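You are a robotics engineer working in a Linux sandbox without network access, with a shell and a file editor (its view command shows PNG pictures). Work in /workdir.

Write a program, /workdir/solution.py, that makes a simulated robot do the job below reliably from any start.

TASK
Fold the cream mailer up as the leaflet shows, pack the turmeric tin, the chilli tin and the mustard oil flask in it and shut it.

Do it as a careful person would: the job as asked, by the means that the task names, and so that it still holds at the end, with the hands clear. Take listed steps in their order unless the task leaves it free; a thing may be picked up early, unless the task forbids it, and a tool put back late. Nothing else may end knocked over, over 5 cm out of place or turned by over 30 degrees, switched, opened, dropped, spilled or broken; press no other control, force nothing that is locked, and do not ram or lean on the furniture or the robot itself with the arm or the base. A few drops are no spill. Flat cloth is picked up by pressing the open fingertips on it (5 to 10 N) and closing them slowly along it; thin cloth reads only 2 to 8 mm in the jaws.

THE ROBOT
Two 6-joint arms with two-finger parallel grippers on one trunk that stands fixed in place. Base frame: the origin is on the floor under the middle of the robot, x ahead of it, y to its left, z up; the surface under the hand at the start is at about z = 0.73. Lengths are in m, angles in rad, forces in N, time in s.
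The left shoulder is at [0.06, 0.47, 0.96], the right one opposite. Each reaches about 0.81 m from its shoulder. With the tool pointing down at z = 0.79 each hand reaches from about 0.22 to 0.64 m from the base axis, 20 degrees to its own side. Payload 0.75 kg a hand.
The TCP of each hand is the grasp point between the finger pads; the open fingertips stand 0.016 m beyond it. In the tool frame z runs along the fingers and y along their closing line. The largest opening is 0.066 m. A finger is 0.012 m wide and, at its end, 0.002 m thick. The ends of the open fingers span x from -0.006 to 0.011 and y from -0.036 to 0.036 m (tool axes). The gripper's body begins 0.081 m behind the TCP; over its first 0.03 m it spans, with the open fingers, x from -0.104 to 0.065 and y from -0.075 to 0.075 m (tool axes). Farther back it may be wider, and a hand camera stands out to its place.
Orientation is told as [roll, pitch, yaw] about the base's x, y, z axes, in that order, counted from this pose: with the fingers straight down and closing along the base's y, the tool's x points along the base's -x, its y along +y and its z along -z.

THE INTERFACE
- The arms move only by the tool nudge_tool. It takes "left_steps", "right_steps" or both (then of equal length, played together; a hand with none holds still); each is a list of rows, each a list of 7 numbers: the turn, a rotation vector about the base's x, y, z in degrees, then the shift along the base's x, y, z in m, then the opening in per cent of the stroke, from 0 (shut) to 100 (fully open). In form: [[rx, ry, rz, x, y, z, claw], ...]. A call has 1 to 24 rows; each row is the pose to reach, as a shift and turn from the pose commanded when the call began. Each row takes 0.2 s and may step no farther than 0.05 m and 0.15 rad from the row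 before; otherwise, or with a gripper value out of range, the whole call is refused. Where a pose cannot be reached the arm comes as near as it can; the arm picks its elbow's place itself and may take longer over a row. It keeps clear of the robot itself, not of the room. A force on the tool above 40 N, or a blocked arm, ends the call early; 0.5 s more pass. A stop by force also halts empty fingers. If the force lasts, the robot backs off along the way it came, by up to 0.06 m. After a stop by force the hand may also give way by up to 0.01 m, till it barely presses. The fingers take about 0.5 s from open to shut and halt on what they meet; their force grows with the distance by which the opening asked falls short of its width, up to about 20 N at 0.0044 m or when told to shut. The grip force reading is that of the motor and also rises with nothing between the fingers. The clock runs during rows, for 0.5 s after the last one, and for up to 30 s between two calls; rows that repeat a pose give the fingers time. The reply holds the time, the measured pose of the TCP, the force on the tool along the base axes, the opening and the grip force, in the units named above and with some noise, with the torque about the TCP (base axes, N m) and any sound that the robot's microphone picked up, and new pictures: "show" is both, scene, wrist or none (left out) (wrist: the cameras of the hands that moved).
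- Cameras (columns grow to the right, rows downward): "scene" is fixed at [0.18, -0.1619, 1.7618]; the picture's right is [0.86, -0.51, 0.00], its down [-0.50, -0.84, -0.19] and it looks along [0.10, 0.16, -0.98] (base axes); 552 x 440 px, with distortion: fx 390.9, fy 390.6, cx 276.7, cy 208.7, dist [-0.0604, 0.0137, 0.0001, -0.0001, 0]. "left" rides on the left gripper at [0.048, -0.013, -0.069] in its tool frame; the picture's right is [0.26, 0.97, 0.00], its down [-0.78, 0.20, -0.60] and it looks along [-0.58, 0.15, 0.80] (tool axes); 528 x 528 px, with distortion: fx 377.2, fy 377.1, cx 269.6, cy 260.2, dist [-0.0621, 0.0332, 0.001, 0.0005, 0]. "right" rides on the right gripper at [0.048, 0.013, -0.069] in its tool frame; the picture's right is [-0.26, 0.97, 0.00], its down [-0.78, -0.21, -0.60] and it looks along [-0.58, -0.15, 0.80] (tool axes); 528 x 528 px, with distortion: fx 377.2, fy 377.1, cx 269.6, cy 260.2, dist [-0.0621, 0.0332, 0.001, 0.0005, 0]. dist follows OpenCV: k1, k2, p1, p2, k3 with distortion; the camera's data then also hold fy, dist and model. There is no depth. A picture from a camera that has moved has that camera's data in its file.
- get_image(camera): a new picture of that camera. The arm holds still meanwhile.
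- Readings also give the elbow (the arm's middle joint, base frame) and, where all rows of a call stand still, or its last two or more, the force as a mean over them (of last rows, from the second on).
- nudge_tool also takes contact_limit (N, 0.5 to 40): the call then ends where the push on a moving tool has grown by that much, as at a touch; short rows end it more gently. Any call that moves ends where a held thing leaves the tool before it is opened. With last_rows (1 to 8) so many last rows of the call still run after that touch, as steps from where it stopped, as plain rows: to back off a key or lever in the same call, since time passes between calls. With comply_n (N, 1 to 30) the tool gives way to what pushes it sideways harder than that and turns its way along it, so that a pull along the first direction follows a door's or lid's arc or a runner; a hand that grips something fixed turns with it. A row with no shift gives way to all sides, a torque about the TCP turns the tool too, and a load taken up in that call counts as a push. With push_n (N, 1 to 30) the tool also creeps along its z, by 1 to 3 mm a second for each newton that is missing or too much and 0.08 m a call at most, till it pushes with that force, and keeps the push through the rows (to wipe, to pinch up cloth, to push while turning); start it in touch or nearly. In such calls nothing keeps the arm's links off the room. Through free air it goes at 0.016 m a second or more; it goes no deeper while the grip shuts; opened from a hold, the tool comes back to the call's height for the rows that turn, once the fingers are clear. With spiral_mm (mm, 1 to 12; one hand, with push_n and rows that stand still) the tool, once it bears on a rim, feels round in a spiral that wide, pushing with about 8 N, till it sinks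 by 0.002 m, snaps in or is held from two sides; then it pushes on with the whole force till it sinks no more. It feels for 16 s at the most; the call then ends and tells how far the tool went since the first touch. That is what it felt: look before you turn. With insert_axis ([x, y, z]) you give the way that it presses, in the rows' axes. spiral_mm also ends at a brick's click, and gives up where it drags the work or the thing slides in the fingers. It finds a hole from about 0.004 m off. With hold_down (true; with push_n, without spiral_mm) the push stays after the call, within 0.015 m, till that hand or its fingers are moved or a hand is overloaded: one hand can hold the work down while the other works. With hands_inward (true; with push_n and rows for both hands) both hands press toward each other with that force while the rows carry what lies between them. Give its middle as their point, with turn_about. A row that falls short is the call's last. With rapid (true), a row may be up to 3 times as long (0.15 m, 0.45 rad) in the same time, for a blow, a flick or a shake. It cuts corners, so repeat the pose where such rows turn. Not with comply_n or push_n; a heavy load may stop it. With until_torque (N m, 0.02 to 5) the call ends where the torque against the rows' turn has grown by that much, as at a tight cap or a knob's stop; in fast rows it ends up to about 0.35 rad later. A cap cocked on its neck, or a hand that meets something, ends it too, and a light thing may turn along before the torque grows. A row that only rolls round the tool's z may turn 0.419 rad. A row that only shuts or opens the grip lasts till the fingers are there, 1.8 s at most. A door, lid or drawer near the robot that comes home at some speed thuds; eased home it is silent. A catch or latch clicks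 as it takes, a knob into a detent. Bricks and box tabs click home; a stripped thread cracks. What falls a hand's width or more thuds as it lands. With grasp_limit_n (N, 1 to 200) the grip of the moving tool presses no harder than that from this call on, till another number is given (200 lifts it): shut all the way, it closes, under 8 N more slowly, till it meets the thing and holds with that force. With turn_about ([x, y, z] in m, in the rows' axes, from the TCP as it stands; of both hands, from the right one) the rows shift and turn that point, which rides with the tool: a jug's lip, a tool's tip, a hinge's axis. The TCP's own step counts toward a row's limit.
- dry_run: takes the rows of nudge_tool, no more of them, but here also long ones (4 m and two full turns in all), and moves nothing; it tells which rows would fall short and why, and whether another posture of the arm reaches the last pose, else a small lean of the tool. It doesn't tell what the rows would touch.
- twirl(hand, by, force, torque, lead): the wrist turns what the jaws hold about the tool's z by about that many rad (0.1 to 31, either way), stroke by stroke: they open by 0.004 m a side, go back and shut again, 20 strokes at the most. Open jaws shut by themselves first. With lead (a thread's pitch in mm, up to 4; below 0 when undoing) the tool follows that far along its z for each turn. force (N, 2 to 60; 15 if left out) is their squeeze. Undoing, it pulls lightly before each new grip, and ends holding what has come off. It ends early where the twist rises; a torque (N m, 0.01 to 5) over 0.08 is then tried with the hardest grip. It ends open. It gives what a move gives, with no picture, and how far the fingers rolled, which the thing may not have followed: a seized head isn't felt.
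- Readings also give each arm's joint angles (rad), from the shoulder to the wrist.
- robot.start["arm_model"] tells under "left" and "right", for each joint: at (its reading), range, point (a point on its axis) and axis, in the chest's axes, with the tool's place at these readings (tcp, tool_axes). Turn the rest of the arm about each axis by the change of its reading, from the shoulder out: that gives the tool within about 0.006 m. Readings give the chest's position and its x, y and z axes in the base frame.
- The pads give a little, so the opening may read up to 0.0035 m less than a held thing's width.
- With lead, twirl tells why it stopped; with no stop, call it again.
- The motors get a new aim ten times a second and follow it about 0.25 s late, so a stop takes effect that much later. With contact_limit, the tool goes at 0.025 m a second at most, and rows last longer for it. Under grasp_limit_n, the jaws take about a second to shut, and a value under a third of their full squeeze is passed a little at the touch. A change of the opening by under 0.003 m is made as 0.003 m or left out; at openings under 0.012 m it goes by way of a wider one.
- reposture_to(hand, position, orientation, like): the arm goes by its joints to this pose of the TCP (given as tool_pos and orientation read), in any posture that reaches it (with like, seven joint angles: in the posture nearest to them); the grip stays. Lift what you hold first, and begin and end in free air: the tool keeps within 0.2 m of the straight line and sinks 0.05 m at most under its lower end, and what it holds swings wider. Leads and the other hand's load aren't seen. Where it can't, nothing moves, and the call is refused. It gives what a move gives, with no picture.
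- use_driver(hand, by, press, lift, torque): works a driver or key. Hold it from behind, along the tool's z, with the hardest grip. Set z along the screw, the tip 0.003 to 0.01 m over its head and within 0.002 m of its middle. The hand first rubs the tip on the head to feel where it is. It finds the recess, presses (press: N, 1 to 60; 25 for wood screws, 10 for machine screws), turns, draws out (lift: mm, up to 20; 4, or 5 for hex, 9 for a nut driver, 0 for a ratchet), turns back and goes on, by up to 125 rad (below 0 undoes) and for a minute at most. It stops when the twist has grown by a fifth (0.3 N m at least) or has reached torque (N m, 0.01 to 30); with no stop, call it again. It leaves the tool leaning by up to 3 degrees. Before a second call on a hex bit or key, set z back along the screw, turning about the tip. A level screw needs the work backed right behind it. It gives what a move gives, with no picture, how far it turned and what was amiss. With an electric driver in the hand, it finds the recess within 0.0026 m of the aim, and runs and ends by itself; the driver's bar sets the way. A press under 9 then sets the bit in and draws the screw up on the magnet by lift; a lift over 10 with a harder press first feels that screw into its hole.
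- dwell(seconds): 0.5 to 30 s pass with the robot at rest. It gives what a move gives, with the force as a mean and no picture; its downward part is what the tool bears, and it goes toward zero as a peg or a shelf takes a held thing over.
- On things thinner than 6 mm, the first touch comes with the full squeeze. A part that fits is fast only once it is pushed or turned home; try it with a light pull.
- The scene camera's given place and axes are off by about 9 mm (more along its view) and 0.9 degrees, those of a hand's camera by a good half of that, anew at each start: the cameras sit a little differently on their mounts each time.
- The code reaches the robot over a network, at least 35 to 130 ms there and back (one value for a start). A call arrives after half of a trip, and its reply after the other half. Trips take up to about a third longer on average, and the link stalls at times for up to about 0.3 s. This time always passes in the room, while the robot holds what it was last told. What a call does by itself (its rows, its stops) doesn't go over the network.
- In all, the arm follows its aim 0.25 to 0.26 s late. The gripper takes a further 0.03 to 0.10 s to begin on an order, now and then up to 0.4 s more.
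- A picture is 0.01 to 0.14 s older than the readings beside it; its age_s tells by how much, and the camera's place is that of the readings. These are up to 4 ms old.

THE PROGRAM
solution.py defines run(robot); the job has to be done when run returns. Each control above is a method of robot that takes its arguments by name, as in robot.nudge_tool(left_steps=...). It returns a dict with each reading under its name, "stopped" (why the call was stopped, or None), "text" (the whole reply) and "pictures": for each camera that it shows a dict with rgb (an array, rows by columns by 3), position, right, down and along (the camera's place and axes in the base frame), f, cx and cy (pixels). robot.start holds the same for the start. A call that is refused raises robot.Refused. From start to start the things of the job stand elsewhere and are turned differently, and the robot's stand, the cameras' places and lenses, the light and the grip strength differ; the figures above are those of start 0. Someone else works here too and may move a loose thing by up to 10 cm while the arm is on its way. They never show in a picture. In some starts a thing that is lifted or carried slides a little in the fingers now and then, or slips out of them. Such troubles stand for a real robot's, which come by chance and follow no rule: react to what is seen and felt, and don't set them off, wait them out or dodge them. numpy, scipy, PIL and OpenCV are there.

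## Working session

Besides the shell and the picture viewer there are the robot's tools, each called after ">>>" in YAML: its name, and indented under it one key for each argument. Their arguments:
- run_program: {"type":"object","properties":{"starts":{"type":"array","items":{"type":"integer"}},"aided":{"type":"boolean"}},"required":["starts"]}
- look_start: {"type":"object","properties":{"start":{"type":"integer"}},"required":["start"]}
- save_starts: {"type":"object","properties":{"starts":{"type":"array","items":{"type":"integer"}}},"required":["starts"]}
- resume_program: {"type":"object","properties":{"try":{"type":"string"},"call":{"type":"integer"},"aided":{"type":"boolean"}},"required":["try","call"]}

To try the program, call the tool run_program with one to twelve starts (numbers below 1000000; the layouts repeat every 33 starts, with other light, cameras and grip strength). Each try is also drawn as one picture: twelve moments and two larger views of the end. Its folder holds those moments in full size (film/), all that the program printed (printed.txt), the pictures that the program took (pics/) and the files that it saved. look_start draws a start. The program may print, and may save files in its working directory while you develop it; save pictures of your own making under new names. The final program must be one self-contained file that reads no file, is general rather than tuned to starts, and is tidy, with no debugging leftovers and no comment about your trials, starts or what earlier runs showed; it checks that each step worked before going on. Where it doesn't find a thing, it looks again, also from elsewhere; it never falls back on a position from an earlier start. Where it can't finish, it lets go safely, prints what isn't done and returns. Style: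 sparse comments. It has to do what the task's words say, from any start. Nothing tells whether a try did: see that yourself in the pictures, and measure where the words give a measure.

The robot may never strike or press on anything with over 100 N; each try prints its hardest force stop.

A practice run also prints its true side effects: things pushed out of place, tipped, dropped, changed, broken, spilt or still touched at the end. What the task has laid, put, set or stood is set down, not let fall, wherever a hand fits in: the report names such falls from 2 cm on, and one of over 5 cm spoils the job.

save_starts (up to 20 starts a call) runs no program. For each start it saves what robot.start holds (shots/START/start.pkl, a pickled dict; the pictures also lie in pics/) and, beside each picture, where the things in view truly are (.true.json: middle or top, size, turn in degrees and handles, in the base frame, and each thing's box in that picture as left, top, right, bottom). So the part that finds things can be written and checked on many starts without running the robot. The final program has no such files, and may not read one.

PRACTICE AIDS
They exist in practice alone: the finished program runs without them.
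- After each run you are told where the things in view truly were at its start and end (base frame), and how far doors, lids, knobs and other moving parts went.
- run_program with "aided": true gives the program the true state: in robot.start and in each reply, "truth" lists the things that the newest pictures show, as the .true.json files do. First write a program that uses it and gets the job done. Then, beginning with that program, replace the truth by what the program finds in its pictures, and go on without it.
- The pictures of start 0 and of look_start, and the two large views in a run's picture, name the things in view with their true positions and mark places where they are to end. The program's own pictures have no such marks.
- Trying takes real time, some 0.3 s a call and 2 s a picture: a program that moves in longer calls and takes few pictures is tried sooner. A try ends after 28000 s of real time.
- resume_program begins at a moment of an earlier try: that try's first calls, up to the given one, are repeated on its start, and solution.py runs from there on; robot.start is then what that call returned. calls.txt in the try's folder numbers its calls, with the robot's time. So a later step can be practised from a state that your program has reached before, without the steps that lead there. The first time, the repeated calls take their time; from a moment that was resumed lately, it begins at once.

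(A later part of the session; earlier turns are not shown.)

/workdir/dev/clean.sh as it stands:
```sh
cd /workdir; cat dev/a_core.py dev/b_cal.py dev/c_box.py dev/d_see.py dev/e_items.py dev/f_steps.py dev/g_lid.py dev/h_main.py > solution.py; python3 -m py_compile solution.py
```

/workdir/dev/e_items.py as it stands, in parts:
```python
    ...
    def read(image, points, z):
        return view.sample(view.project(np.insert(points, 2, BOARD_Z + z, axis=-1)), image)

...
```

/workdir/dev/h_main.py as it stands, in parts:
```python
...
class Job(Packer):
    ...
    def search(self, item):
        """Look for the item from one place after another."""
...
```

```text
                                                                                                                                                                                                                                                                                                                                                                                                                                                                                                                                                                                                                                                                                                                                                                                                                                                                                                                                                                                                                                                                                                                                                                                                                                                                                                                                                                                                                                                                                                                                                                                                                                                                                                                                                                                         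                                                                                                                                                                                                                                                                                                                                                                                                                                                                                                                                                                                                                                                                                                                                                                                                       end

start 411: the program ran to its end; ended at 912 s after 387 calls; force stops 0; side effects: none; picture: runs/075_start411/film.png
truly, at the start (base frame, m): cream mailer middle [0.348, -0.02, 0.743], turned -90.0 degrees; turmeric tin middle [0.281, 0.216, 0.755], turned 106.0 degrees; cream mailer inside top [0.352, -0.02, 0.744], turned -90.0 degrees; chilli tin middle [0.56, 0.167, 0.755], turned 91.0 degrees; mustard oil flask middle [0.339, -0.318, 0.752], turned 38.0 degrees; cream mailer right outer wall middle [0.348, -0.137, 0.743], turned to 0.0 degrees (shut 90.0, open 0.0); cream mailer right wall top middle [0.348, -0.165, 0.743], turned to -0.0 degrees (shut 90.0, open 0.0); cream mailer right front ear middle [0.273, -0.13, 0.743], turned to -0.0 degrees (shut 90.0, open 0.0); cream mailer right inner wall middle [0.348, -0.193, 0.743], turned to -0.0 degrees (shut 90.0, open 0.0); cream mailer right back ear middle [0.423, -0.13, 0.743], turned to 0.0 degrees (shut 90.0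, open 0.0); cream mailer front wall middle [0.271, -0.02, 0.743], turned to 0.0 degrees (shut 90.0, open 0.0); cream mailer back wall middle [0.425, -0.02, 0.743], turned to -0.0 degrees (shut 90.0, open 0.0); blue styling board middle [0.413, -0.02, 0.736], turned -90.0 degrees; cream mailer left front ear middle [0.273, 0.09, 0.743], turned to -0.0 degrees (shut 90.0, open 0.0); cream mailer right lid wing middle [0.502, -0.122, 0.743], turned to 0.0 degrees (shut 90.0, open 0.0); cream mailer left outer wall middle [0.348, 0.097, 0.743], turned to 0.0 degrees (shut 90.0, open 0.0)
truly, at the end (base frame, m): cream mailer left wall top middle [0.326, 0.072, 0.795], turned to 96.7 degrees (shut 90.0, open 0.0); cream mailer right wall top middle [0.333, -0.105, 0.795], turned to 88.4 degrees (shut 90.0, open 0.0); cream mailer left outer wall middle [0.325, 0.075, 0.769], turned to 89.5 degrees (shut 90.0, open 0.0); cream mailer left lid wing middle [0.325, 0.065, 0.774], turned to 93.6 degrees (shut 90.0, open 0.0); cream mailer right outer wall middle [0.333, -0.107, 0.769], turned to 89.5 degrees (shut 90.0, open 0.0); cream mailer right lid wing middle [0.331, -0.099, 0.774], turned to 89.2 degrees (shut 90.0, open 0.0); cream mailer left inner wall middle [0.326, 0.069, 0.769], turned to 82.4 degrees (shut 90.0, open 0.0); cream mailer right inner wall middle [0.333, -0.102, 0.77], turned to 90.8 degrees (shut 90.0, open 0.0); cream mailer lid middle [0.329, -0.016, 0.793], turned to 90.8 degrees (shut 90.0, open 0.0); cream mailer back wall middle [0.379, -0.014, 0.769], turned to 91.5 degrees (shut 90.0, open 0.0); cream mailer front wall middle [0.278, -0.018, 0.769], turned to 89.0 degrees (shut 90.0, open 0.0); cream mailer tuck flap middle [0.28, -0.018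, 0.768], turned to 88.8 degrees (shut 90.0, open 0.0); blue styling board middle [0.413, -0.02, 0.736], turned -90.0 degrees; mailer leaflet middle [0.724, 0.078, 0.863], turned -91.0 degrees; red towel middle [0.571, 0.478, 0.755], its own corners [[0.664, 0.406, 0.731], [0.557, 0.498, 0.731], [0.521, 0.412, 0.731], [0.652, 0.522, 0.731]], 21% lying open
truly, parts that move: cream mailer right outer wall turns from 90 (shut) to 0 (open) degrees: 0 at the start, 0 to 90.5 on the way, 89.5 at the end; cream mailer right wall top turns from 90 (shut) to 0 (open) degrees: -0 at the start, -0 to 93.4 on the way, 88.4 at the end; cream mailer right front ear turns from 90 (shut) to 0 (open) degrees: -0 at the start, -26.1 to 161.1 on the way, 89.4 at the end; cream mailer right inner wall turns from 90 (shut) to 0 (open) degrees: -0 at the start, -1.2 to 107.1 on the way, 90.8 at the end; cream mailer right back ear turns from 90 (shut) to 0 (open) degrees: 0 at the start, -1 to 164.4 on the way, 89.5 at the end; cream mailer front wall turns from 90 (shut) to 0 (open) degrees: 0 at the start, 0 to 148.4 on the way, 89 at the end; cream mailer back wall turns from 90 (shut) to 0 (open) degrees: -0 at the start, -0 to 143.8 on the way, 91.5 at the end; cream mailer left front ear turns from 90 (shut) to 0 (open) degrees: -0 at the start, -26.1 to 162 on the way, 89.4 at the end
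                                                                                                                                                                                                                                                                                                                                                                                                                                                                                                                                                                                                                                                                                                                                                                                                                                                                                                                                                                                                                                                                                                                                                                                                                                                                                                                                                                                                                                                                                                                                                                                                                                                                                                                                                                                                                                                                                                                                                                                                                                                                                                                                                                                                                                                                                                                                                                                                                                                                                                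                                                                                                end
```

```bash
cd /workdir; for s in 397 402 403 404 405 408 409 411; do echo == $s; grep -E "^(SEEN|STEP|Not done|The mailer|Traceback|[a-z ]+: [a-z])|NOTE" runs/075_start$s/printed.txt | awk '/STEP pack/{p=1} /STEP fold the tuck/{p=0} p||/^(Not|The)/' | grep -v "click" | sed -E 's/^SEEN\[([0-9]+)\] t[0-9]+ [^ ]+ [^ ]+/  \1/; s/^STEP pack the ([a-z]+).*/>\1/; s/^pack the [a-z ]+: //' | cut -c1-130 | tr '\n' '|' | sed 's/|>/\n>/g'; echo; done
```

```text
== 397
>turmeric|induced: drop at [-11.2 233.6  44.2]|a move ended early: induced drop|  196 t:-13,233 c:195,287 m:73,-385/67,-378
>turmeric|  213 t:-5,49 c:195,287 m:73,-385/67,-378
>chilli|induced: staged at [452.  46.]|  222 t:-4,49 c:193,395 m:63,-265|  240 t:-4,48 c:109,167 m:63,-265|STEP move the tray|  249 t:-5,48 c:109,65 m:65,-368
>chilli|  258 t:-4,48 c:108,167 m:65,-265|  276 t:-3,48 c:-/118,381 m:64,-265|STEP move the tray|  285 t:-5,48 c:-/118,280 m:64,-366
>chilli|  306 t:-5,48 c:-3,-52 m:64,-366
>mustard|  325 t:-4,50 c:-2,-62 m:1,-3|The mailer is folded, packed and shut.|
== 402
>turmeric|the turmeric tin is not where it was|  243 RWT90/87 t:-/149,322 c:251,275 m:104,-280
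>turmeric|  264 RWT90/87 t:-2,50 c:251,275 m:104,-279
>chilli|induced: staged at [452.  46.]|  273 RWT90/87 t:-1,50 c:252,376 m:101,-177|  292 RWT90/87 t:-2,50 c:112,169 m:102,-177|STEP move the tray|  301 RWT90/86 t:-1,50 c:114,65 m:105,-281
>chilli|  310 RWT90/86 t:-1,49 c:112,170 m:102,-175|  328 RWT90/86 t:-2,50 c:-/117,386 m:102,-175|STEP move the tray|  337 RWT90/86 t:-2,49 c:-/115,279 m:103,-283
>chilli|induced: drop at [ 37.1 243.2  45. ]|a move ended early: induced drop|  360 RWT90/86 t:-2,50 c:37,243 m:103,-283
>chilli|  377 RWT90/86 t:-2,50 c:-3,-52 m:102,-283
>mustard|induced: drop at [ 68.8 266.2  42.5]|a move ended early: induced drop|  397 RWT90/86 t:-2,50 c:-3,-52 m:68,-267
>mustard|  414 RWT90/86 t:-2,49 c:-2,-58 m:-3,-3|The mailer is folded, packed and shut.|
== 403
>turmeric|induced: drop at [-15.5 191.7  60.1]|a move ended early: induced drop|  236 RWT90/87 t:-16,193 c:278,243 m:105,-347
>turmeric|  253 RWT90/87 t:-3,49 c:278,243 m:105,-346
>chilli|induced: staged at [535.  -5.]|  262 RWT90/87 t:-3,49 c:276,347 m:90,-240|  281 RWT90/87 t:-3,49 c:191,116 m:90,-240|STEP move the tray|  290 RWT90/87 t:-2,49 c:191,17 m:89,-338
>chilli|  299 RWT90/86 t:-0,48 c:191,118 m:90,-238|the chilli tin is not where it was|  315 RWT90/86 t:-1,49 c:131,53 m:91,-238|STEP move the tray|  324 RWT90/86 t:1,48 c:131,-49 m:89,-339
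>chilli|  333 RWT90/86 t:3,48 c:131,52 m:90,-239|there is no room to take the chilli tin|  339 RWT90/86 t:3,49 c:131,52 m:90,-238|STEP move the tray|  348 RWT90/86 t:3,48 c:131,-46 m:89,-337
>chilli|  357 RWT90/86 t:2,48 c:132,50 m:89,-241|there is no room to take the chilli tin|  363 RWT90/86 t:3,48 c:132,50 m:89,-241|STEP move the tray|  372 RWT90/86 t:3,48 c:132,-49 m:89,-339
>chilli|  381 RWT90/86 t:3,48 c:132,50 m:91,-241|there is no room to take the chilli tin|  387 RWT90/86 t:3,48 c:132,50 m:91,-241|STEP move the tray|  396 RWT90/86 RIW90/93 t:4,48 c:131,-49 m:90,-340
>chilli|  405 RWT90/86 RIW90/93 t:5,47 c:132,54 m:90,-237|there is no room to take the chilli tin|  411 RWT90/86 RIW90/93 t:5,47 c:132,54 m:90,-237|STEP move the tray|  420 RWT90/86 RIW90/93 t:6,48 c:132,-47 m:90,-338
>chilli|Not done: pack the chilli tin, pack the mustard oil flask, shut the mailer (could not pack the chilli tin).|
== 404
>turmeric|the turmeric tin is not where it was|  218 t:-/4,296 c:153,131 m:48,-352
>turmeric|  238 t:-5,50 c:153,130 m:50,-352
>chilli|induced: drop at [-5.5  0.3 79.2]|a move ended early: induced drop|  260 t:-5,50 c:-8,-1 m:50,-352
>mustard|induced: drop at [-11.7 104.8  76.4]|a move ended early: induced drop|  282 TF3/0 t:-5,50 c:-8,-1 m:-/-13,-102 TILT90
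>mustard|the mustard oil flask was not found|  324 t:-5,50 c:-8,-1 m:-/-13,-102 TILT90
>mustard|the mustard oil flask was not found|  366 t:-5,51 c:-8,-1 m:-/-13,-101 TILT90
>mustard|the mustard oil flask was not found|  408 t:-5,50 c:-8,-1 m:-/-12,-102 TILT90
>mustard|the mustard oil flask was not found|  450 t:-5,50 c:-8,-1 m:-/-12,-101 TILT90
>mustard|Not done: pack the mustard oil flask, shut the mailer (could not pack the mustard oil flask).|
== 405
>turmeric|the turmeric tin is not where it was|  190 t:-/26,335 c:174,314/182,312 m:12,-290
>turmeric|  210 t:-3,50 c:176,314/182,312 m:12,-290
>chilli|  228 t:-3,50 c:-2,-52 m:12,-290
>mustard|  245 t:-3,50 c:-2,-53 m:0,-2|The mailer is folded, packed and shut.|
== 408
>turmeric|  284 t:-3,49 c:224,241 m:133,-288
>chilli|induced: staged at [514.  15.]|  293 t:-3,49 c:220,351 m:119,-176|  311 t:-3,49 c:171,139 m:118,-177|STEP move the tray|  320 t:-3,49 c:169,38 m:117,-278
>chilli|  329 t:-2,49 c:169,137 m:118,-178|  348 t:-2,49 c:116,381 m:118,-178|STEP move the tray|  357 t:-2,49 c:116,282 m:118,-277
>chilli|induced: drop at [ 77.5 266.9  43.9]|a move ended early: induced drop|  377 t:-2,49 c:74,267 m:118,-277
>chilli|  395 t:-2,49 c:-5,-51 m:118,-277
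>mustard|induced: drop at [-5.4 36.4 74.6]|a move ended early: induced drop|  415 t:-2,49 c:-4,-50 m:-/-4,-4 TILT90
>mustard|the mustard oil flask was not found|  454 t:-2,49 c:-4,-50 m:-/-4,-4 TILT90
>mustard|the mustard oil flask was not found|  493 t:-2,49 c:-4,-49 m:-/-4,-4 TILT90
>mustard|the mustard oil flask was not found|  532 t:-2,49 c:-4,-49 m:-/-4,-4 TILT90
>mustard|the mustard oil flask was not found|  571 t:-2,49 c:-4,-49 m:-/-4,-4 TILT90
>mustard|Not done: pack the mustard oil flask, shut the mailer (could not pack the mustard oil flask).|
== 409
>turmeric|  204 t:-2,49 c:219,235/217,240 m:7,-368
>chilli|induced: drop at [117.8 230.6  45.5]|a move ended early: induced drop|  224 t:-2,49 c:115,229 m:7,-368
>chilli|  242 t:-2,50 c:-3,-52 m:7,-368
>mustard|  261 t:-2,49 c:-3,-59 m:-4,-4|The mailer is folded, packed and shut.|
== 411
>turmeric|  197 t:-1,49/-8,49 c:231,184/224,183 m:18,-302/10,-305
>chilli|induced: staged at [506.   7.]|  206 t:0,49/-7,49 c:230,290/223,290 m:7,-193/-1,-194|  224 LLW3/1 t:0,49/-8,49 c:164,129/158,129 m:6,-193/-1,-194|STEP move the tray|  233 LLW3/1 t:-0,49/-8,49 c:164,26/156,25 m:5,-297/-3,-298
>chilli|  242 t:1,48/-6,49 c:162,129/156,130 m:4,-193/-3,-194|  261 t:1,48/-6,49 c:120,384/113,385 m:4,-193/-3,-194|STEP move the tray|  270 t:1,49/-6,49 c:119,281/112,281 m:5,-296/-2,-297
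>chilli|induced: drop at [-12.6 123.8  76.8]|a move ended early: induced drop|  290 LLW3/1 t:2,48/-6,48 c:-12,124/-20,123 m:5,-297/-2,-298
>chilli|  310 LLW3/1 t:1,49/-6,48 c:4,-52/-4,-51 m:5,-297/-2,-298
>mustard|  330 LLW3/1 t:2,48/-6,48 c:5,-63/-3,-62 m:-4,-4/-13,-3|The mailer is folded, packed and shut.|
```

```bash
cd /workdir; for s in 397 402 403 404 405 408 409 411; do echo -n "$s: "; grep -E "^(STEP|[a-z ]+: [a-z])" runs/075_start$s/printed.txt | awk '/STEP pack/{p=1} /STEP fold the tuck/{p=0} !p' | sed 's/STEP //; s/ the / /' | tr '\n' ','; echo; done; grep -E "^(SEEN|STEP)" runs/075_start408/printed.txt | head -34 | cut -c1-170
```

```text
397: fold front wall,fold back wall,fold right ears,fold left ears,raise left side,raise right side,roll right side,roll left side,fold tuck flap,fold right wing,fold left wing,shut lid,
402: fold front wall,fold back wall,fold right ears,fold left ears,raise left side,raise right side,raise right side,roll right side,roll left side,roll left side,move tray,fold tuck flap,fold right wing,fold left wing,shut lid,
403: fold front wall,fold back wall,fold right ears,fold left ears,raise left side,raise right side,raise right side,roll right side,roll right side,roll left side,
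404: fold front wall,fold back wall,fold right ears,fold left ears,raise left side,raise right side,roll right side,roll right side,roll left side,move tray,
405: fold front wall,fold back wall,fold right ears,fold left ears,raise left side,raise right side,roll right side,roll left side,fold tuck flap,fold right wing,move tray,fold left wing,shut lid,
408: set turmeric tin aside,find turmeric tin,set mustard oil flask aside,fold front wall,fold back wall,fold right ears,fold left ears,raise left side,raise right side,raise right side,raise right side,roll right side,roll left side,
409: fold front wall,fold back wall,fold right ears,fold left ears,raise left side,raise right side,roll right side,roll left side,move tray,fold tuck flap,fold right wing,fold left wing,shut lid,
411: fold front wall,fold back wall,fold right ears,fold left ears,raise left side,raise right side,roll right side,roll left side,fold tuck flap,fold right wing,fold left wing,shut lid,
SEEN[37] t61 350,-20,-0.2 (348,-20,0,tilt0) t:54,233 c:210,249 m:118,-190
STEP set the turmeric tin aside
SEEN[55] t97 350,-20,-0.2 (348,-20,0,tilt0) t:-/53,282 c:210,249 m:118,-190
STEP find the turmeric tin
SEEN[64] t120 350,-20,-0.2 (348,-20,0,tilt0) t:57,282 c:210,249 m:118,-190
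STEP set the mustard oil flask aside
SEEN[82] t157 350,-20,-0.3 (348,-20,0,tilt0) t:57,282 c:210,249 m:110,-279
STEP fold the front wall
SEEN[97] t192 349,-19,-0.0 (347,-18,0,tilt0) FW88/88 LFE-3/-11 RFE-3/-11 t:59,280 c:212,247 m:110,-281
STEP fold the back wall
SEEN[116] t242 341,-15,-0.7 (340,-14,0,tilt0) FW87 BW82 LFE-3/-11 RFE-3/-11 t:63,277 c:216,245 m:122,-283
STEP fold the right ears
SEEN[131] t280 340,-13,-0.6 (338,-13,0,tilt0) FW86 BW83 LFE-3/-11 RFE90/90 RBE95/95 RLW3/1 t:65,275 c:218,243 m:122,-285
STEP fold the left ears
SEEN[146] t318 340,-14,-0.6 (338,-13,0,tilt0) FW85 BW83 LFE90/91 LBE94/94 RFE90/90 RBE95/95 t:65,275 c:218,244 m:122,-285
STEP raise the left side
SEEN[166] t364 339,-15,-0.7 (337,-14,0,tilt0) FW85 BW83 LFE91/91 LBE94/94 LLW3/1 LOW32/31 LWT26/33 LIW10/6 RFE90/90 RBE95/95 t:66,277 c:219,245 m:124,-283
STEP raise the right side
SEEN[186] t410 338,-13,-0.6 (336,-13,0,tilt0) FW85 BW82 LFE90/91 LBE94/94 LLW3/1 LOW32/30 LWT26/33 LIW10/5 RFE90/90 RBE95/95 RIW-4/-1 t:67,275 c:220,244 m:124,-285
STEP raise the right side
SEEN[206] t456 337,-12,-0.6 (335,-12,0,tilt0) FW85 BW82 LFE90/91 LBE94 LOW32/30 LWT26/33 LIW10/5 RFE90/90 RBE94/95 ROW3 RWT-2/2 t:68,274 c:221,242 m:125,-286
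STEP raise the right side
SEEN[226] t504 336,-10,-0.6 (334,-10,0,tilt0) FW85 BW82 LFE91/91 LBE94/94 LOW31/30 LWT26/33 LIW10/5 RFE90 RBE95/95 ROW29/28 RWT23/32 RIW11/4 t:68,271 c:223,240 m:127,-288
STEP roll the right side
SEEN[247] t554 334,-7,0.5 (332,-7,1,tilt0) LFE90/91 LBE94/94 LOW31/30 LWT26/33 LIW9/5 t:75,267 c:229,233 m:123,-294
STEP roll the left side
SEEN[267] t602 332,-10,-1.1 (330,-9,-1,tilt0) t:70,272 c:224,242 m:132,-287
STEP pack the turmeric tin
SEEN[284] t646 332,-9,-1.1 (330,-9,-1,tilt0) t:-3,49 c:224,241 m:133,-288
STEP pack the chilli tin
SEEN[293] t663 341,-124,-0.0 (339,-123,0,tilt0) t:-3,49 c:220,351 m:119,-176
SEEN[311] t704 341,-123,-0.0 (339,-123,0,tilt0) t:-3,49 c:171,139 m:118,-177
STEP move the tray
SEEN[320] t720 342,-21,-0.2 (340,-21,0,tilt0) t:-3,49 c:169,38 m:117,-278
```

```bash
cd /workdir; cat > /tmp/rs.py <<'E'
import glob,re
for d in sorted(glob.glob('/workdir/runs/07[0235]_*')):
    L=open(d+'/printed.txt').read().split('\n'); n={}
    for i,l in enumerate(L):
        m=re.match(r'STEP raise the (\w+) side',l)
        if not m: continue
        h=m[1]; n[h]=n.get(h,0)+1; j=i+1
        while not L[j].startswith('SEEN'): j+=1
        H=h[0].upper(); ok=re.search(H+r'OW(\d+)',L[j]); ok=ok and int(ok[1])>15
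        off=re.search(r'(-?\d+),(-?\d+),[-\d.]+ \((-?\d+),(-?\d+)',L[i-1])
        rows=[re.search(H+r' (\[[^]]*\]) g\d+ F(\[[^]]*\])',x) for x in L[i+1:j] if x.startswith(('bite','let_go'))]
        if not ok or n[h]>1 or hash(d)%4==0: print(d[-3:],H,n[h],'ok  ' if ok else 'FAIL',*[r[1][r[1].index(',')+1:-1]+'/'+r[2][r[2].index(',')+1:-1] for r in rows[:7]])
E
PYTHONHASHSEED=1 python3 /tmp/rs.py
```

```text
172 R 1 FAIL 205,0/-2,8 197,0/-8,5 182,45/-1,-3 209,17/1,1 205,0/-4,7 197,1/-3,2 120,92/-4,0
172 R 2 ok   204,0/-1,12 196,0/-11,8 182,45/-4,-2 209,16/1,1 204,0/-6,7 197,0/-5,5 122,93/-4,0
173 R 1 FAIL 204,1/-2,8 197,1/-9,9 181,44/-2,-3 209,17/1,1 206,1/-6,9 198,1/-6,9 121,94/-3,0
173 R 2 ok   204,1/-1,8 197,0/-10,6 183,45/-2,-3 208,17/0,2 205,1/-4,6 198,1/-5,6 121,94/-4,0
176 L 1 FAIL 203,1/-2,0 198,0/10,5 181,48/0,-2 210,17/-1,2 207,0/5,7 198,1/7,6 119,96/5,0
176 L 2 ok   205,1/1,6 198,0/10,6 182,45/3,-2 210,16/-1,2 206,0/5,7 197,0/6,6 120,94/5,0
178 L 1 FAIL 205,0/0,1 198,0/12,3 181,47/0,-2 208,17/0,1 204,0/5,6 198,0/11,6 120,96/6,1
178 L 2 ok   205,0/3,6 198,0/14,5 182,46/2,-3 208,17/-1,1 204,0/3,4 198,0/8,2 122,96/6,0
178 R 1 FAIL 204,1/-1,4 198,0/-11,7 183,45/0,-4 208,16/1,2 205,0/-4,8 198,0/-6,9 119,94/-4,1
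178 R 2 ok   203,0/-2,7 198,0/-10,4 182,44/-3,-3 207,17/1,2 204,0/-3,5 198,0/-5,5 120,94/-4,0
216 L 1 ok   204,0/0,7 199,0/14,9 180,44/1,-4 210,18/-1,1 205,1/4,8 199,1/9,9 124,96/4,0
216 R 1 ok   205,1/-1,9 198,1/-11,8 184,45/-2,-3 211,19/1,3 205,0/-3,2 198,1/-10,5 121,97/-4,0
222 L 1 FAIL 205,0/1,5 198,1/10,4 182,45/0,-3 209,18/-1,2 205,0/3,6 198,1/6,3 120,94/4,1
222 L 2 ok   203,7/0,2 195,9/6,1 122,95/5,0
222 R 1 ok   206,0/-3,6 198,0/-11,5 185,45/-3,-2 211,18/0,2 206,0/-3,3 198,0/-4,4 122,93/-4,0
223 L 1 FAIL 204,1/1,10 198,1/13,5 181,44/1,-3 207,18/-1,1 205,1/4,7 198,1/8,4 120,93/5,1
223 L 2 ok   203,1/1,8 197,1/15,10 180,43/3,-2 206,18/-2,2 204,0/4,4 196,1/7,5 122,93/6,0
397 L 1 ok   204,0/1,10 198,0/11,5 180,46/1,-3 209,17/-2,1 205,0/6,7 198,0/10,7 121,94/5,0
397 R 1 ok   204,0/0,4 198,0/-9,8 182,45/-1,-2 209,18/0,2 205,0/-4,5 197,0/-7,3 120,95/-5,0
402 L 1 ok   203,0/0,4 198,0/13,6 181,45/2,-2 208,18/-1,1 206,1/4,2 197,0/7,3 122,96/6,0
402 R 1 FAIL 204,1/1,1 197,1/-10,4 180,46/-1,-2 210,17/1,2 205,0/-4,5 197,0/-8,6 120,96/-4,0
402 R 2 ok   204,0/0,5 197,0/-10,6 183,46/-2,-2 209,19/1,1 205,0/-2,1 197,0/-4,2 121,95/-4,1
403 R 1 FAIL 205,0/-2,7 197,0/-13,9 181,45/0,-2 209,16/1,1 205,1/-6,10 198,0/-5,11 119,94/-4,-1
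403 R 2 ok   205,0/-1,8 197,0/-5,5 122,95/-5,0
408 R 1 FAIL 204,0/0,4 196,1/-9,6 180,45/0,-3 210,17/0,2 205,0/-3,5 198,0/-6,5 121,96/-4,0
408 R 2 FAIL 203,0/-1,14 196,0/-10,7 180,42/-1,-3 210,16/2,1 205,0/-5,7 198,0/-6,9 121,93/-4,0
408 R 3 ok   203,0/-2,9 196,0/-13,5 182,45/-1,-3 208,16/1,2 204,0/-7,9 197,0/-6,10 121,95/-5,0
```

```bash
cd /workdir && sh dev/clean.sh; python3 dev/unused.py; wc solution.py; diff solution.py dev/good_074.py
```

```text
lines 1720 longest 141
 1720 10982 84389 solution.py
992c992
< def rough_places(view, item, z, tint, bounds):
---
> def rough_places(view, item, tint, bounds):
995c995
<     top, yaws, scores = view.from_above(xs, ys, BOARD_Z + z, tint), range(0, 180, 15 if item is FLASK else 180), []
---
>     top, yaws, scores = view.from_above(xs, ys, BOARD_Z + item.height, tint), range(0, 180, 15 if item is FLASK else 180), []
1015,1020c1015,1017
<     for item, height_error in itertools.product(ITEMS, (0, -4, 4) if view.hand else (0,)):
<         if item in found:
<             continue
<         tint = red - np.abs(yellow) if item is CHILLI else 1.5 * yellow - red.clip(0)
<         z, best = item.height + height_error, 0
<         for place in rough_places(view, item, z, tint, bounds):
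---
>     for item in ITEMS:
>         tint, z, best = red - np.abs(yellow) if item is CHILLI else 1.5 * yellow - red.clip(0), item.height, 0
>         for place in rough_places(view, item, tint, bounds):
1030c1027
<             sure = (contrast[scores.argmax()] / .7).clip(0, 1).mean() > .84 and np.percentile(read(red, inside, z), 85) < .3
---
>             sure = (contrast[scores.argmax()] / .7).clip(0, 1).mean() > .84 and np.percentile(read(red, inside, z), 85) < .19
1342c1339
<         """The grasp and route that leave most room with little turn and lean of the hand, and their merit."""
---
>         """The grasp and the route that leave most room, with little turn and lean of the hand."""
1353c1350
<         for azimuth, tilt in itertools.product(bearing + side * turns, (12, 18, 24, 30, 38, 4, -4, -12)):
---
>         for azimuth, tilt in itertools.product(bearing + side * turns, (12, 18, 24, 30, 4, -4, -12)):
1363c1360,1363
<         return max(plans, key=lambda p: p[0])
---
>         merit, grasp = max(plans, key=lambda p: p[0])
>         if merit < -20:
>             raise Trouble(f'there is no room to take the {item.name}')
>         return grasp
1376,1378c1376
<         merit, grasp = self.plan(item, spot, room)
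<         if merit < -25:
<             raise Trouble(f'there is no room to take the {item.name}')
---
>         grasp = self.plan(item, spot, room)
1592,1602c1590,1591
<         if self.packed[item]:
<             return
<         spot = self.spots.pop(item)
<         if self.plan(item, spot, self.room())[0] > 0:
<             self.pack(item, spot, self.room())
<         else:
<             # Behind the tray, the lid is in the hand's way.
<             self.move_tray(WORK - [0, 105 * SIDE[item.hand], 0])
<             self.survey({})
<             self.search(item)
<             self.set_aside(item)
---
>         if not self.packed[item]:
>             self.pack(item, self.spots.pop(item), self.room())
1671c1660,1662
<         if folds['lid'] < 14 or not self.tries['shut the lid']:
---
>         if folds['lid'] > 85:
>             return None
>         if folds['lid'] < 14:
1682,1683d1672
<         elif folds['lid'] > 85:
<             return None
1703,1708d1691
< def undone(job):
<     formed = job and all(f'{hand} outer' in job.box.locked for hand in HANDS)
<     packing = [f'pack the {item.name}' for item in ITEMS if not (job and job.packed.get(item))]
<     return ['fold the mailer up'] * (not formed) + packing + ['shut the mailer']
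< 
< 
1710c1693
<     bot, job = Robot(robot), None
---
>     bot = Robot(robot)
1718c1701
<     except (Trouble, ValueError, cv2.error) as trouble:
---
>     except Trouble as trouble:
1720c1703
<         print(f'Not done: {", ".join(undone(job))} ({trouble}).')
---
>         print(f'Not done: {trouble}.')
```

>>> run_program:
  starts: [1001,1006,1009,1012,1015,1017,1020,1023,1026,1029,1031,1034]

```text
start 1001: the program ran to its end; ended at 743 s after 324 calls; force stops 0; side effects: none; picture: runs/076_start1001/film.png
truly, at the start (base frame, m): cream mailer middle [0.298, -0.02, 0.743], turned -90.0 degrees; turmeric tin middle [0.287, 0.242, 0.755], turned 150.0 degrees; cream mailer inside top [0.302, -0.02, 0.744], turned -90.0 degrees; chilli tin middle [0.461, 0.164, 0.755], turned 131.0 degrees; mustard oil flask middle [0.352, -0.388, 0.752], turned -15.0 degrees; cream mailer left back ear middle [0.373, 0.09, 0.743], turned to 0.0 degrees (shut 90.0, open 0.0); cream mailer left inner wall middle [0.298, 0.153, 0.743], turned to -0.0 degrees (shut 90.0, open 0.0); cream mailer left wall top middle [0.298, 0.125, 0.743], turned to -0.0 degrees (shut 90.0, open 0.0); cream mailer left lid wing middle [0.452, 0.082, 0.743], turned to 0.0 degrees (shut 90.0, open 0.0); cream mailer left outer wall middle [0.298, 0.097, 0.743], turned to 0.0 degrees (shut 90.0, open 0.0); cream mailer right outer wall middle [0.298, -0.137, 0.743], turned to 0.0 degrees (shut 90.0, open 0.0); cream mailer right wall top middle [0.298, -0.165, 0.743], turned to -0.0 degrees (shut 90.0, open 0.0); cream mailer right back ear middle [0.373, -0.13, 0.743], turned to 0.0 degrees (shut 90.0, open 0.0); cream mailer right inner wall middle [0.298, -0.193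, 0.743], turned to -0.0 degrees (shut 90.0, open 0.0); cream mailer right front ear middle [0.223, -0.13, 0.743], turned to -0.0 degrees (shut 90.0, open 0.0); cream mailer right lid wing middle [0.452, -0.122, 0.743], turned to 0.0 degrees (shut 90.0, open 0.0)
truly, at the end (base frame, m): cream mailer left wall top middle [0.334, 0.08, 0.795], turned to 95.6 degrees (shut 90.0, open 0.0); cream mailer right wall top middle [0.338, -0.097, 0.795], turned to 87.8 degrees (shut 90.0, open 0.0); cream mailer left outer wall middle [0.334, 0.083, 0.769], turned to 89.5 degrees (shut 90.0, open 0.0); cream mailer left lid wing middle [0.333, 0.073, 0.774], turned to 93.0 degrees (shut 90.0, open 0.0); cream mailer left inner wall middle [0.334, 0.078, 0.769], turned to 83.6 degrees (shut 90.0, open 0.0); cream mailer right outer wall middle [0.338, -0.099, 0.769], turned to 89.5 degrees (shut 90.0, open 0.0); cream mailer right lid wing middle [0.337, -0.09, 0.774], turned to 91.2 degrees (shut 90.0, open 0.0); cream mailer right inner wall middle [0.338, -0.094, 0.77], turned to 91.4 degrees (shut 90.0, open 0.0); cream mailer lid middle [0.336, -0.008, 0.793], turned to 90.8 degrees (shut 90.0, open 0.0); cream mailer back wall middle [0.386, -0.007, 0.769], turned to 91.5 degrees (shut 90.0, open 0.0); cream mailer tuck flap middle [0.287, -0.009, 0.768], turned to 88.8 degrees (shut 90.0, open 0.0); cream mailer front wall middle [0.285, -0.009, 0.769], turned to 89.0 degrees (shut 90.0, open 0.0); blue styling board middle [0.363, -0.02, 0.736], turned -90.0 degrees; red towel middle [0.521, 0.478, 0.755], its own corners [[0.614, 0.406, 0.731], [0.507, 0.498, 0.731], [0.471, 0.412, 0.731], [0.602, 0.522, 0.731]], 21% lying open; mailer leaflet middle [0.72, 0.021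, 0.863], turned -101.0 degrees
truly, parts that move: cream mailer left back ear turns from 90 (shut) to 0 (open) degrees: 0 at the start, -5.3 to 165.2 on the way, 89.5 at the end; cream mailer left inner wall turns from 90 (shut) to 0 (open) degrees: -0 at the start, -0 to 105.5 on the way, 83.6 at the end; cream mailer left wall top turns from 90 (shut) to 0 (open) degrees: -0 at the start, -1.4 to 102.7 on the way, 95.6 at the end; cream mailer left lid wing turns from 90 (shut) to 0 (open) degrees: 0 at the start, 0 to 168.9 on the way, 93 at the end; cream mailer left outer wall turns from 90 (shut) to 0 (open) degrees: 0 at the start, -1.5 to 90.5 on the way, 89.5 at the end; cream mailer right outer wall turns from 90 (shut) to 0 (open) degrees: 0 at the start, -0.1 to 90.7 on the way, 89.5 at the end; cream mailer right wall top turns from 90 (shut) to 0 (open) degrees: -0 at the start, -0 to 88.6 on the way, 87.8 at the end; cream mailer right back ear turns from 90 (shut) to 0 (open) degrees: 0 at the start, -0.9 to 166.4 on the way, 89.5 at the end
The mailer is folded, packed and shut.

start 1006: the program ran to its end; ended at 718 s after 306 calls; force stops 0; side effects: none; picture: runs/076_start1006/film.png
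truly, at the start (base frame, m): cream mailer middle [0.348, -0.02, 0.743], turned -90.0 degrees; turmeric tin middle [0.355, 0.231, 0.755], turned 172.0 degrees; cream mailer inside top [0.352, -0.02, 0.744], turned -90.0 degrees; chilli tin middle [0.569, 0.162, 0.755], turned 125.0 degrees; mustard oil flask middle [0.35, -0.264, 0.752], turned -26.0 degrees; cream mailer right outer wall middle [0.348, -0.137, 0.743], turned to 0.0 degrees (shut 90.0, open 0.0); cream mailer right wall top middle [0.348, -0.165, 0.743], turned to -0.0 degrees (shut 90.0, open 0.0); cream mailer right front ear middle [0.273, -0.13, 0.743], turned to -0.0 degrees (shut 90.0, open 0.0); cream mailer right inner wall middle [0.348, -0.193, 0.743], turned to -0.0 degrees (shut 90.0, open 0.0); cream mailer right back ear middle [0.423, -0.13, 0.743], turned to 0.0 degrees (shut 90.0, open 0.0); cream mailer front wall middle [0.271, -0.02, 0.743], turned to 0.0 degrees (shut 90.0, open 0.0); cream mailer left front ear middle [0.273, 0.09, 0.743], turned to -0.0 degrees (shut 90.0, open 0.0); cream mailer back wall middle [0.425, -0.02, 0.743], turned to -0.0 degrees (shut 90.0, open 0.0); blue styling board middle [0.413, -0.02, 0.736], turned -90.0 degrees; cream mailer left wall top middle [0.348, 0.125, 0.743], turned to -0.0 degrees (shut 90.0, open 0.0); cream mailer left outer wall middle [0.348, 0.097, 0.743], turned to 0.0 degrees (shut 90.0, open 0.0)
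truly, at the end (base frame, m): cream mailer middle [0.33, -0.012, 0.743], turned -89.0 degrees; cream mailer left wall top middle [0.328, 0.077, 0.795], turned to 96.7 degrees (shut 90.0, open 0.0); cream mailer right wall top middle [0.331, -0.101, 0.795], turned to 88.0 degrees (shut 90.0, open 0.0); cream mailer left outer wall middle [0.328, 0.079, 0.769], turned to 89.5 degrees (shut 90.0, open 0.0); cream mailer right outer wall middle [0.331, -0.103, 0.769], turned to 89.5 degrees (shut 90.0, open 0.0); cream mailer right lid wing middle [0.33, -0.095, 0.774], turned to 90.2 degrees (shut 90.0, open 0.0); cream mailer left lid wing middle [0.327, 0.069, 0.774], turned to 92.7 degrees (shut 90.0, open 0.0); cream mailer right inner wall middle [0.331, -0.098, 0.77], turned to 91.2 degrees (shut 90.0, open 0.0); cream mailer left inner wall middle [0.328, 0.074, 0.769], turned to 82.5 degrees (shut 90.0, open 0.0); cream mailer lid middle [0.329, -0.012, 0.793], turned to 90.8 degrees (shut 90.0, open 0.0); cream mailer back wall middle [0.38, -0.011, 0.769], turned to 91.5 degrees (shut 90.0, open 0.0); cream mailer front wall middle [0.278, -0.013, 0.769], turned to 89.0 degrees (shut 90.0, open 0.0); cream mailer tuck flap middle [0.28, -0.013, 0.768], turned to 88.8 degrees (shut 90.0, open 0.0); blue styling board middle [0.413, -0.02, 0.736], turned -90.0 degrees; red towel middle [0.571, 0.478, 0.755], its own corners [[0.664, 0.406, 0.731], [0.557, 0.498, 0.731], [0.521, 0.412, 0.731], [0.652, 0.522, 0.731]], 21% lying open
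truly, parts that move: cream mailer right outer wall turns from 90 (shut) to 0 (open) degrees: 0 at the start, 0 to 90.8 on the way, 89.5 at the end; cream mailer right wall top turns from 90 (shut) to 0 (open) degrees: -0 at the start, -0 to 91.7 on the way, 88 at the end; cream mailer right front ear turns from 90 (shut) to 0 (open) degrees: -0 at the start, -27.7 to 160.9 on the way, 89.4 at the end; cream mailer right inner wall turns from 90 (shut) to 0 (open) degrees: -0 at the start, -0.8 to 107.3 on the way, 91.2 at the end; cream mailer right back ear turns from 90 (shut) to 0 (open) degrees: 0 at the start, -1.1 to 166.4 on the way, 89.5 at the end; cream mailer front wall turns from 90 (shut) to 0 (open) degrees: 0 at the start, 0 to 149.3 on the way, 89 at the end; cream mailer left front ear turns from 90 (shut) to 0 (open) degrees: -0 at the start, -27.7 to 161.6 on the way, 89.4 at the end; cream mailer back wall turns from 90 (shut) to 0 (open) degrees: -0 at the start, -0 to 144.1 on the way, 91.5 at the end
The mailer is folded, packed and shut.

start 1009: the program ran to its end; ended at 700 s after 291 calls; force stops 0; side effects: none; picture: runs/076_start1009/film.png
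truly, at the start (base frame, m): cream mailer middle [0.348, -0.02, 0.743], turned -90.0 degrees; turmeric tin middle [0.327, 0.237, 0.755], turned 160.0 degrees; cream mailer inside top [0.352, -0.02, 0.744], turned -90.0 degrees; chilli tin middle [0.511, 0.304, 0.755], turned 81.0 degrees; mustard oil flask middle [0.349, -0.338, 0.752], turned -7.0 degrees; cream mailer right outer wall middle [0.348, -0.137, 0.743], turned to 0.0 degrees (shut 90.0, open 0.0); cream mailer right wall top middle [0.348, -0.165, 0.743], turned to -0.0 degrees (shut 90.0, open 0.0); cream mailer right front ear middle [0.273, -0.13, 0.743], turned to -0.0 degrees (shut 90.0, open 0.0); cream mailer right back ear middle [0.423, -0.13, 0.743], turned to 0.0 degrees (shut 90.0, open 0.0); cream mailer right inner wall middle [0.348, -0.193, 0.743], turned to -0.0 degrees (shut 90.0, open 0.0); cream mailer front wall middle [0.271, -0.02, 0.743], turned to 0.0 degrees (shut 90.0, open 0.0); cream mailer back wall middle [0.425, -0.02, 0.743], turned to -0.0 degrees (shut 90.0, open 0.0); blue styling board middle [0.413, -0.02, 0.736], turned -90.0 degrees; cream mailer left inner wall middle [0.348, 0.153, 0.743], turned to -0.0 degrees (shut 90.0, open 0.0); cream mailer left wall top middle [0.348, 0.125, 0.743], turned to -0.0 degrees (shut 90.0, open 0.0); cream mailer left outer wall middle [0.348, 0.097, 0.743], turned to 0.0 degrees (shut 90.0, open 0.0)
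truly, at the end (base frame, m): cream mailer left wall top middle [0.333, 0.076, 0.795], turned to 95.7 degrees (shut 90.0, open 0.0); cream mailer right wall top middle [0.333, -0.101, 0.795], turned to 87.5 degrees (shut 90.0, open 0.0); cream mailer left outer wall middle [0.333, 0.079, 0.769], turned to 89.5 degrees (shut 90.0, open 0.0); cream mailer left lid wing middle [0.332, 0.069, 0.774], turned to 93.3 degrees (shut 90.0, open 0.0); cream mailer right outer wall middle [0.333, -0.103, 0.769], turned to 89.5 degrees (shut 90.0, open 0.0); cream mailer right lid wing middle [0.332, -0.094, 0.774], turned to 91.8 degrees (shut 90.0, open 0.0); cream mailer left inner wall middle [0.333, 0.074, 0.769], turned to 83.5 degrees (shut 90.0, open 0.0); cream mailer right inner wall middle [0.333, -0.098, 0.77], turned to 91.7 degrees (shut 90.0, open 0.0); cream mailer lid middle [0.333, -0.012, 0.793], turned to 90.8 degrees (shut 90.0, open 0.0); cream mailer front wall middle [0.282, -0.012, 0.769], turned to 89.0 degrees (shut 90.0, open 0.0); cream mailer tuck flap middle [0.284, -0.012, 0.768], turned to 88.8 degrees (shut 90.0, open 0.0); cream mailer back wall middle [0.383, -0.012, 0.769], turned to 91.4 degrees (shut 90.0, open 0.0); blue styling board middle [0.413, -0.02, 0.736], turned -90.0 degrees; mailer leaflet middle [0.734, 0.071, 0.863], turned -85.0 degrees; red towel middle [0.571, 0.478, 0.755], its own corners [[0.664, 0.406, 0.731], [0.557, 0.498, 0.731], [0.521, 0.412, 0.731], [0.652, 0.522, 0.731]], 21% lying open
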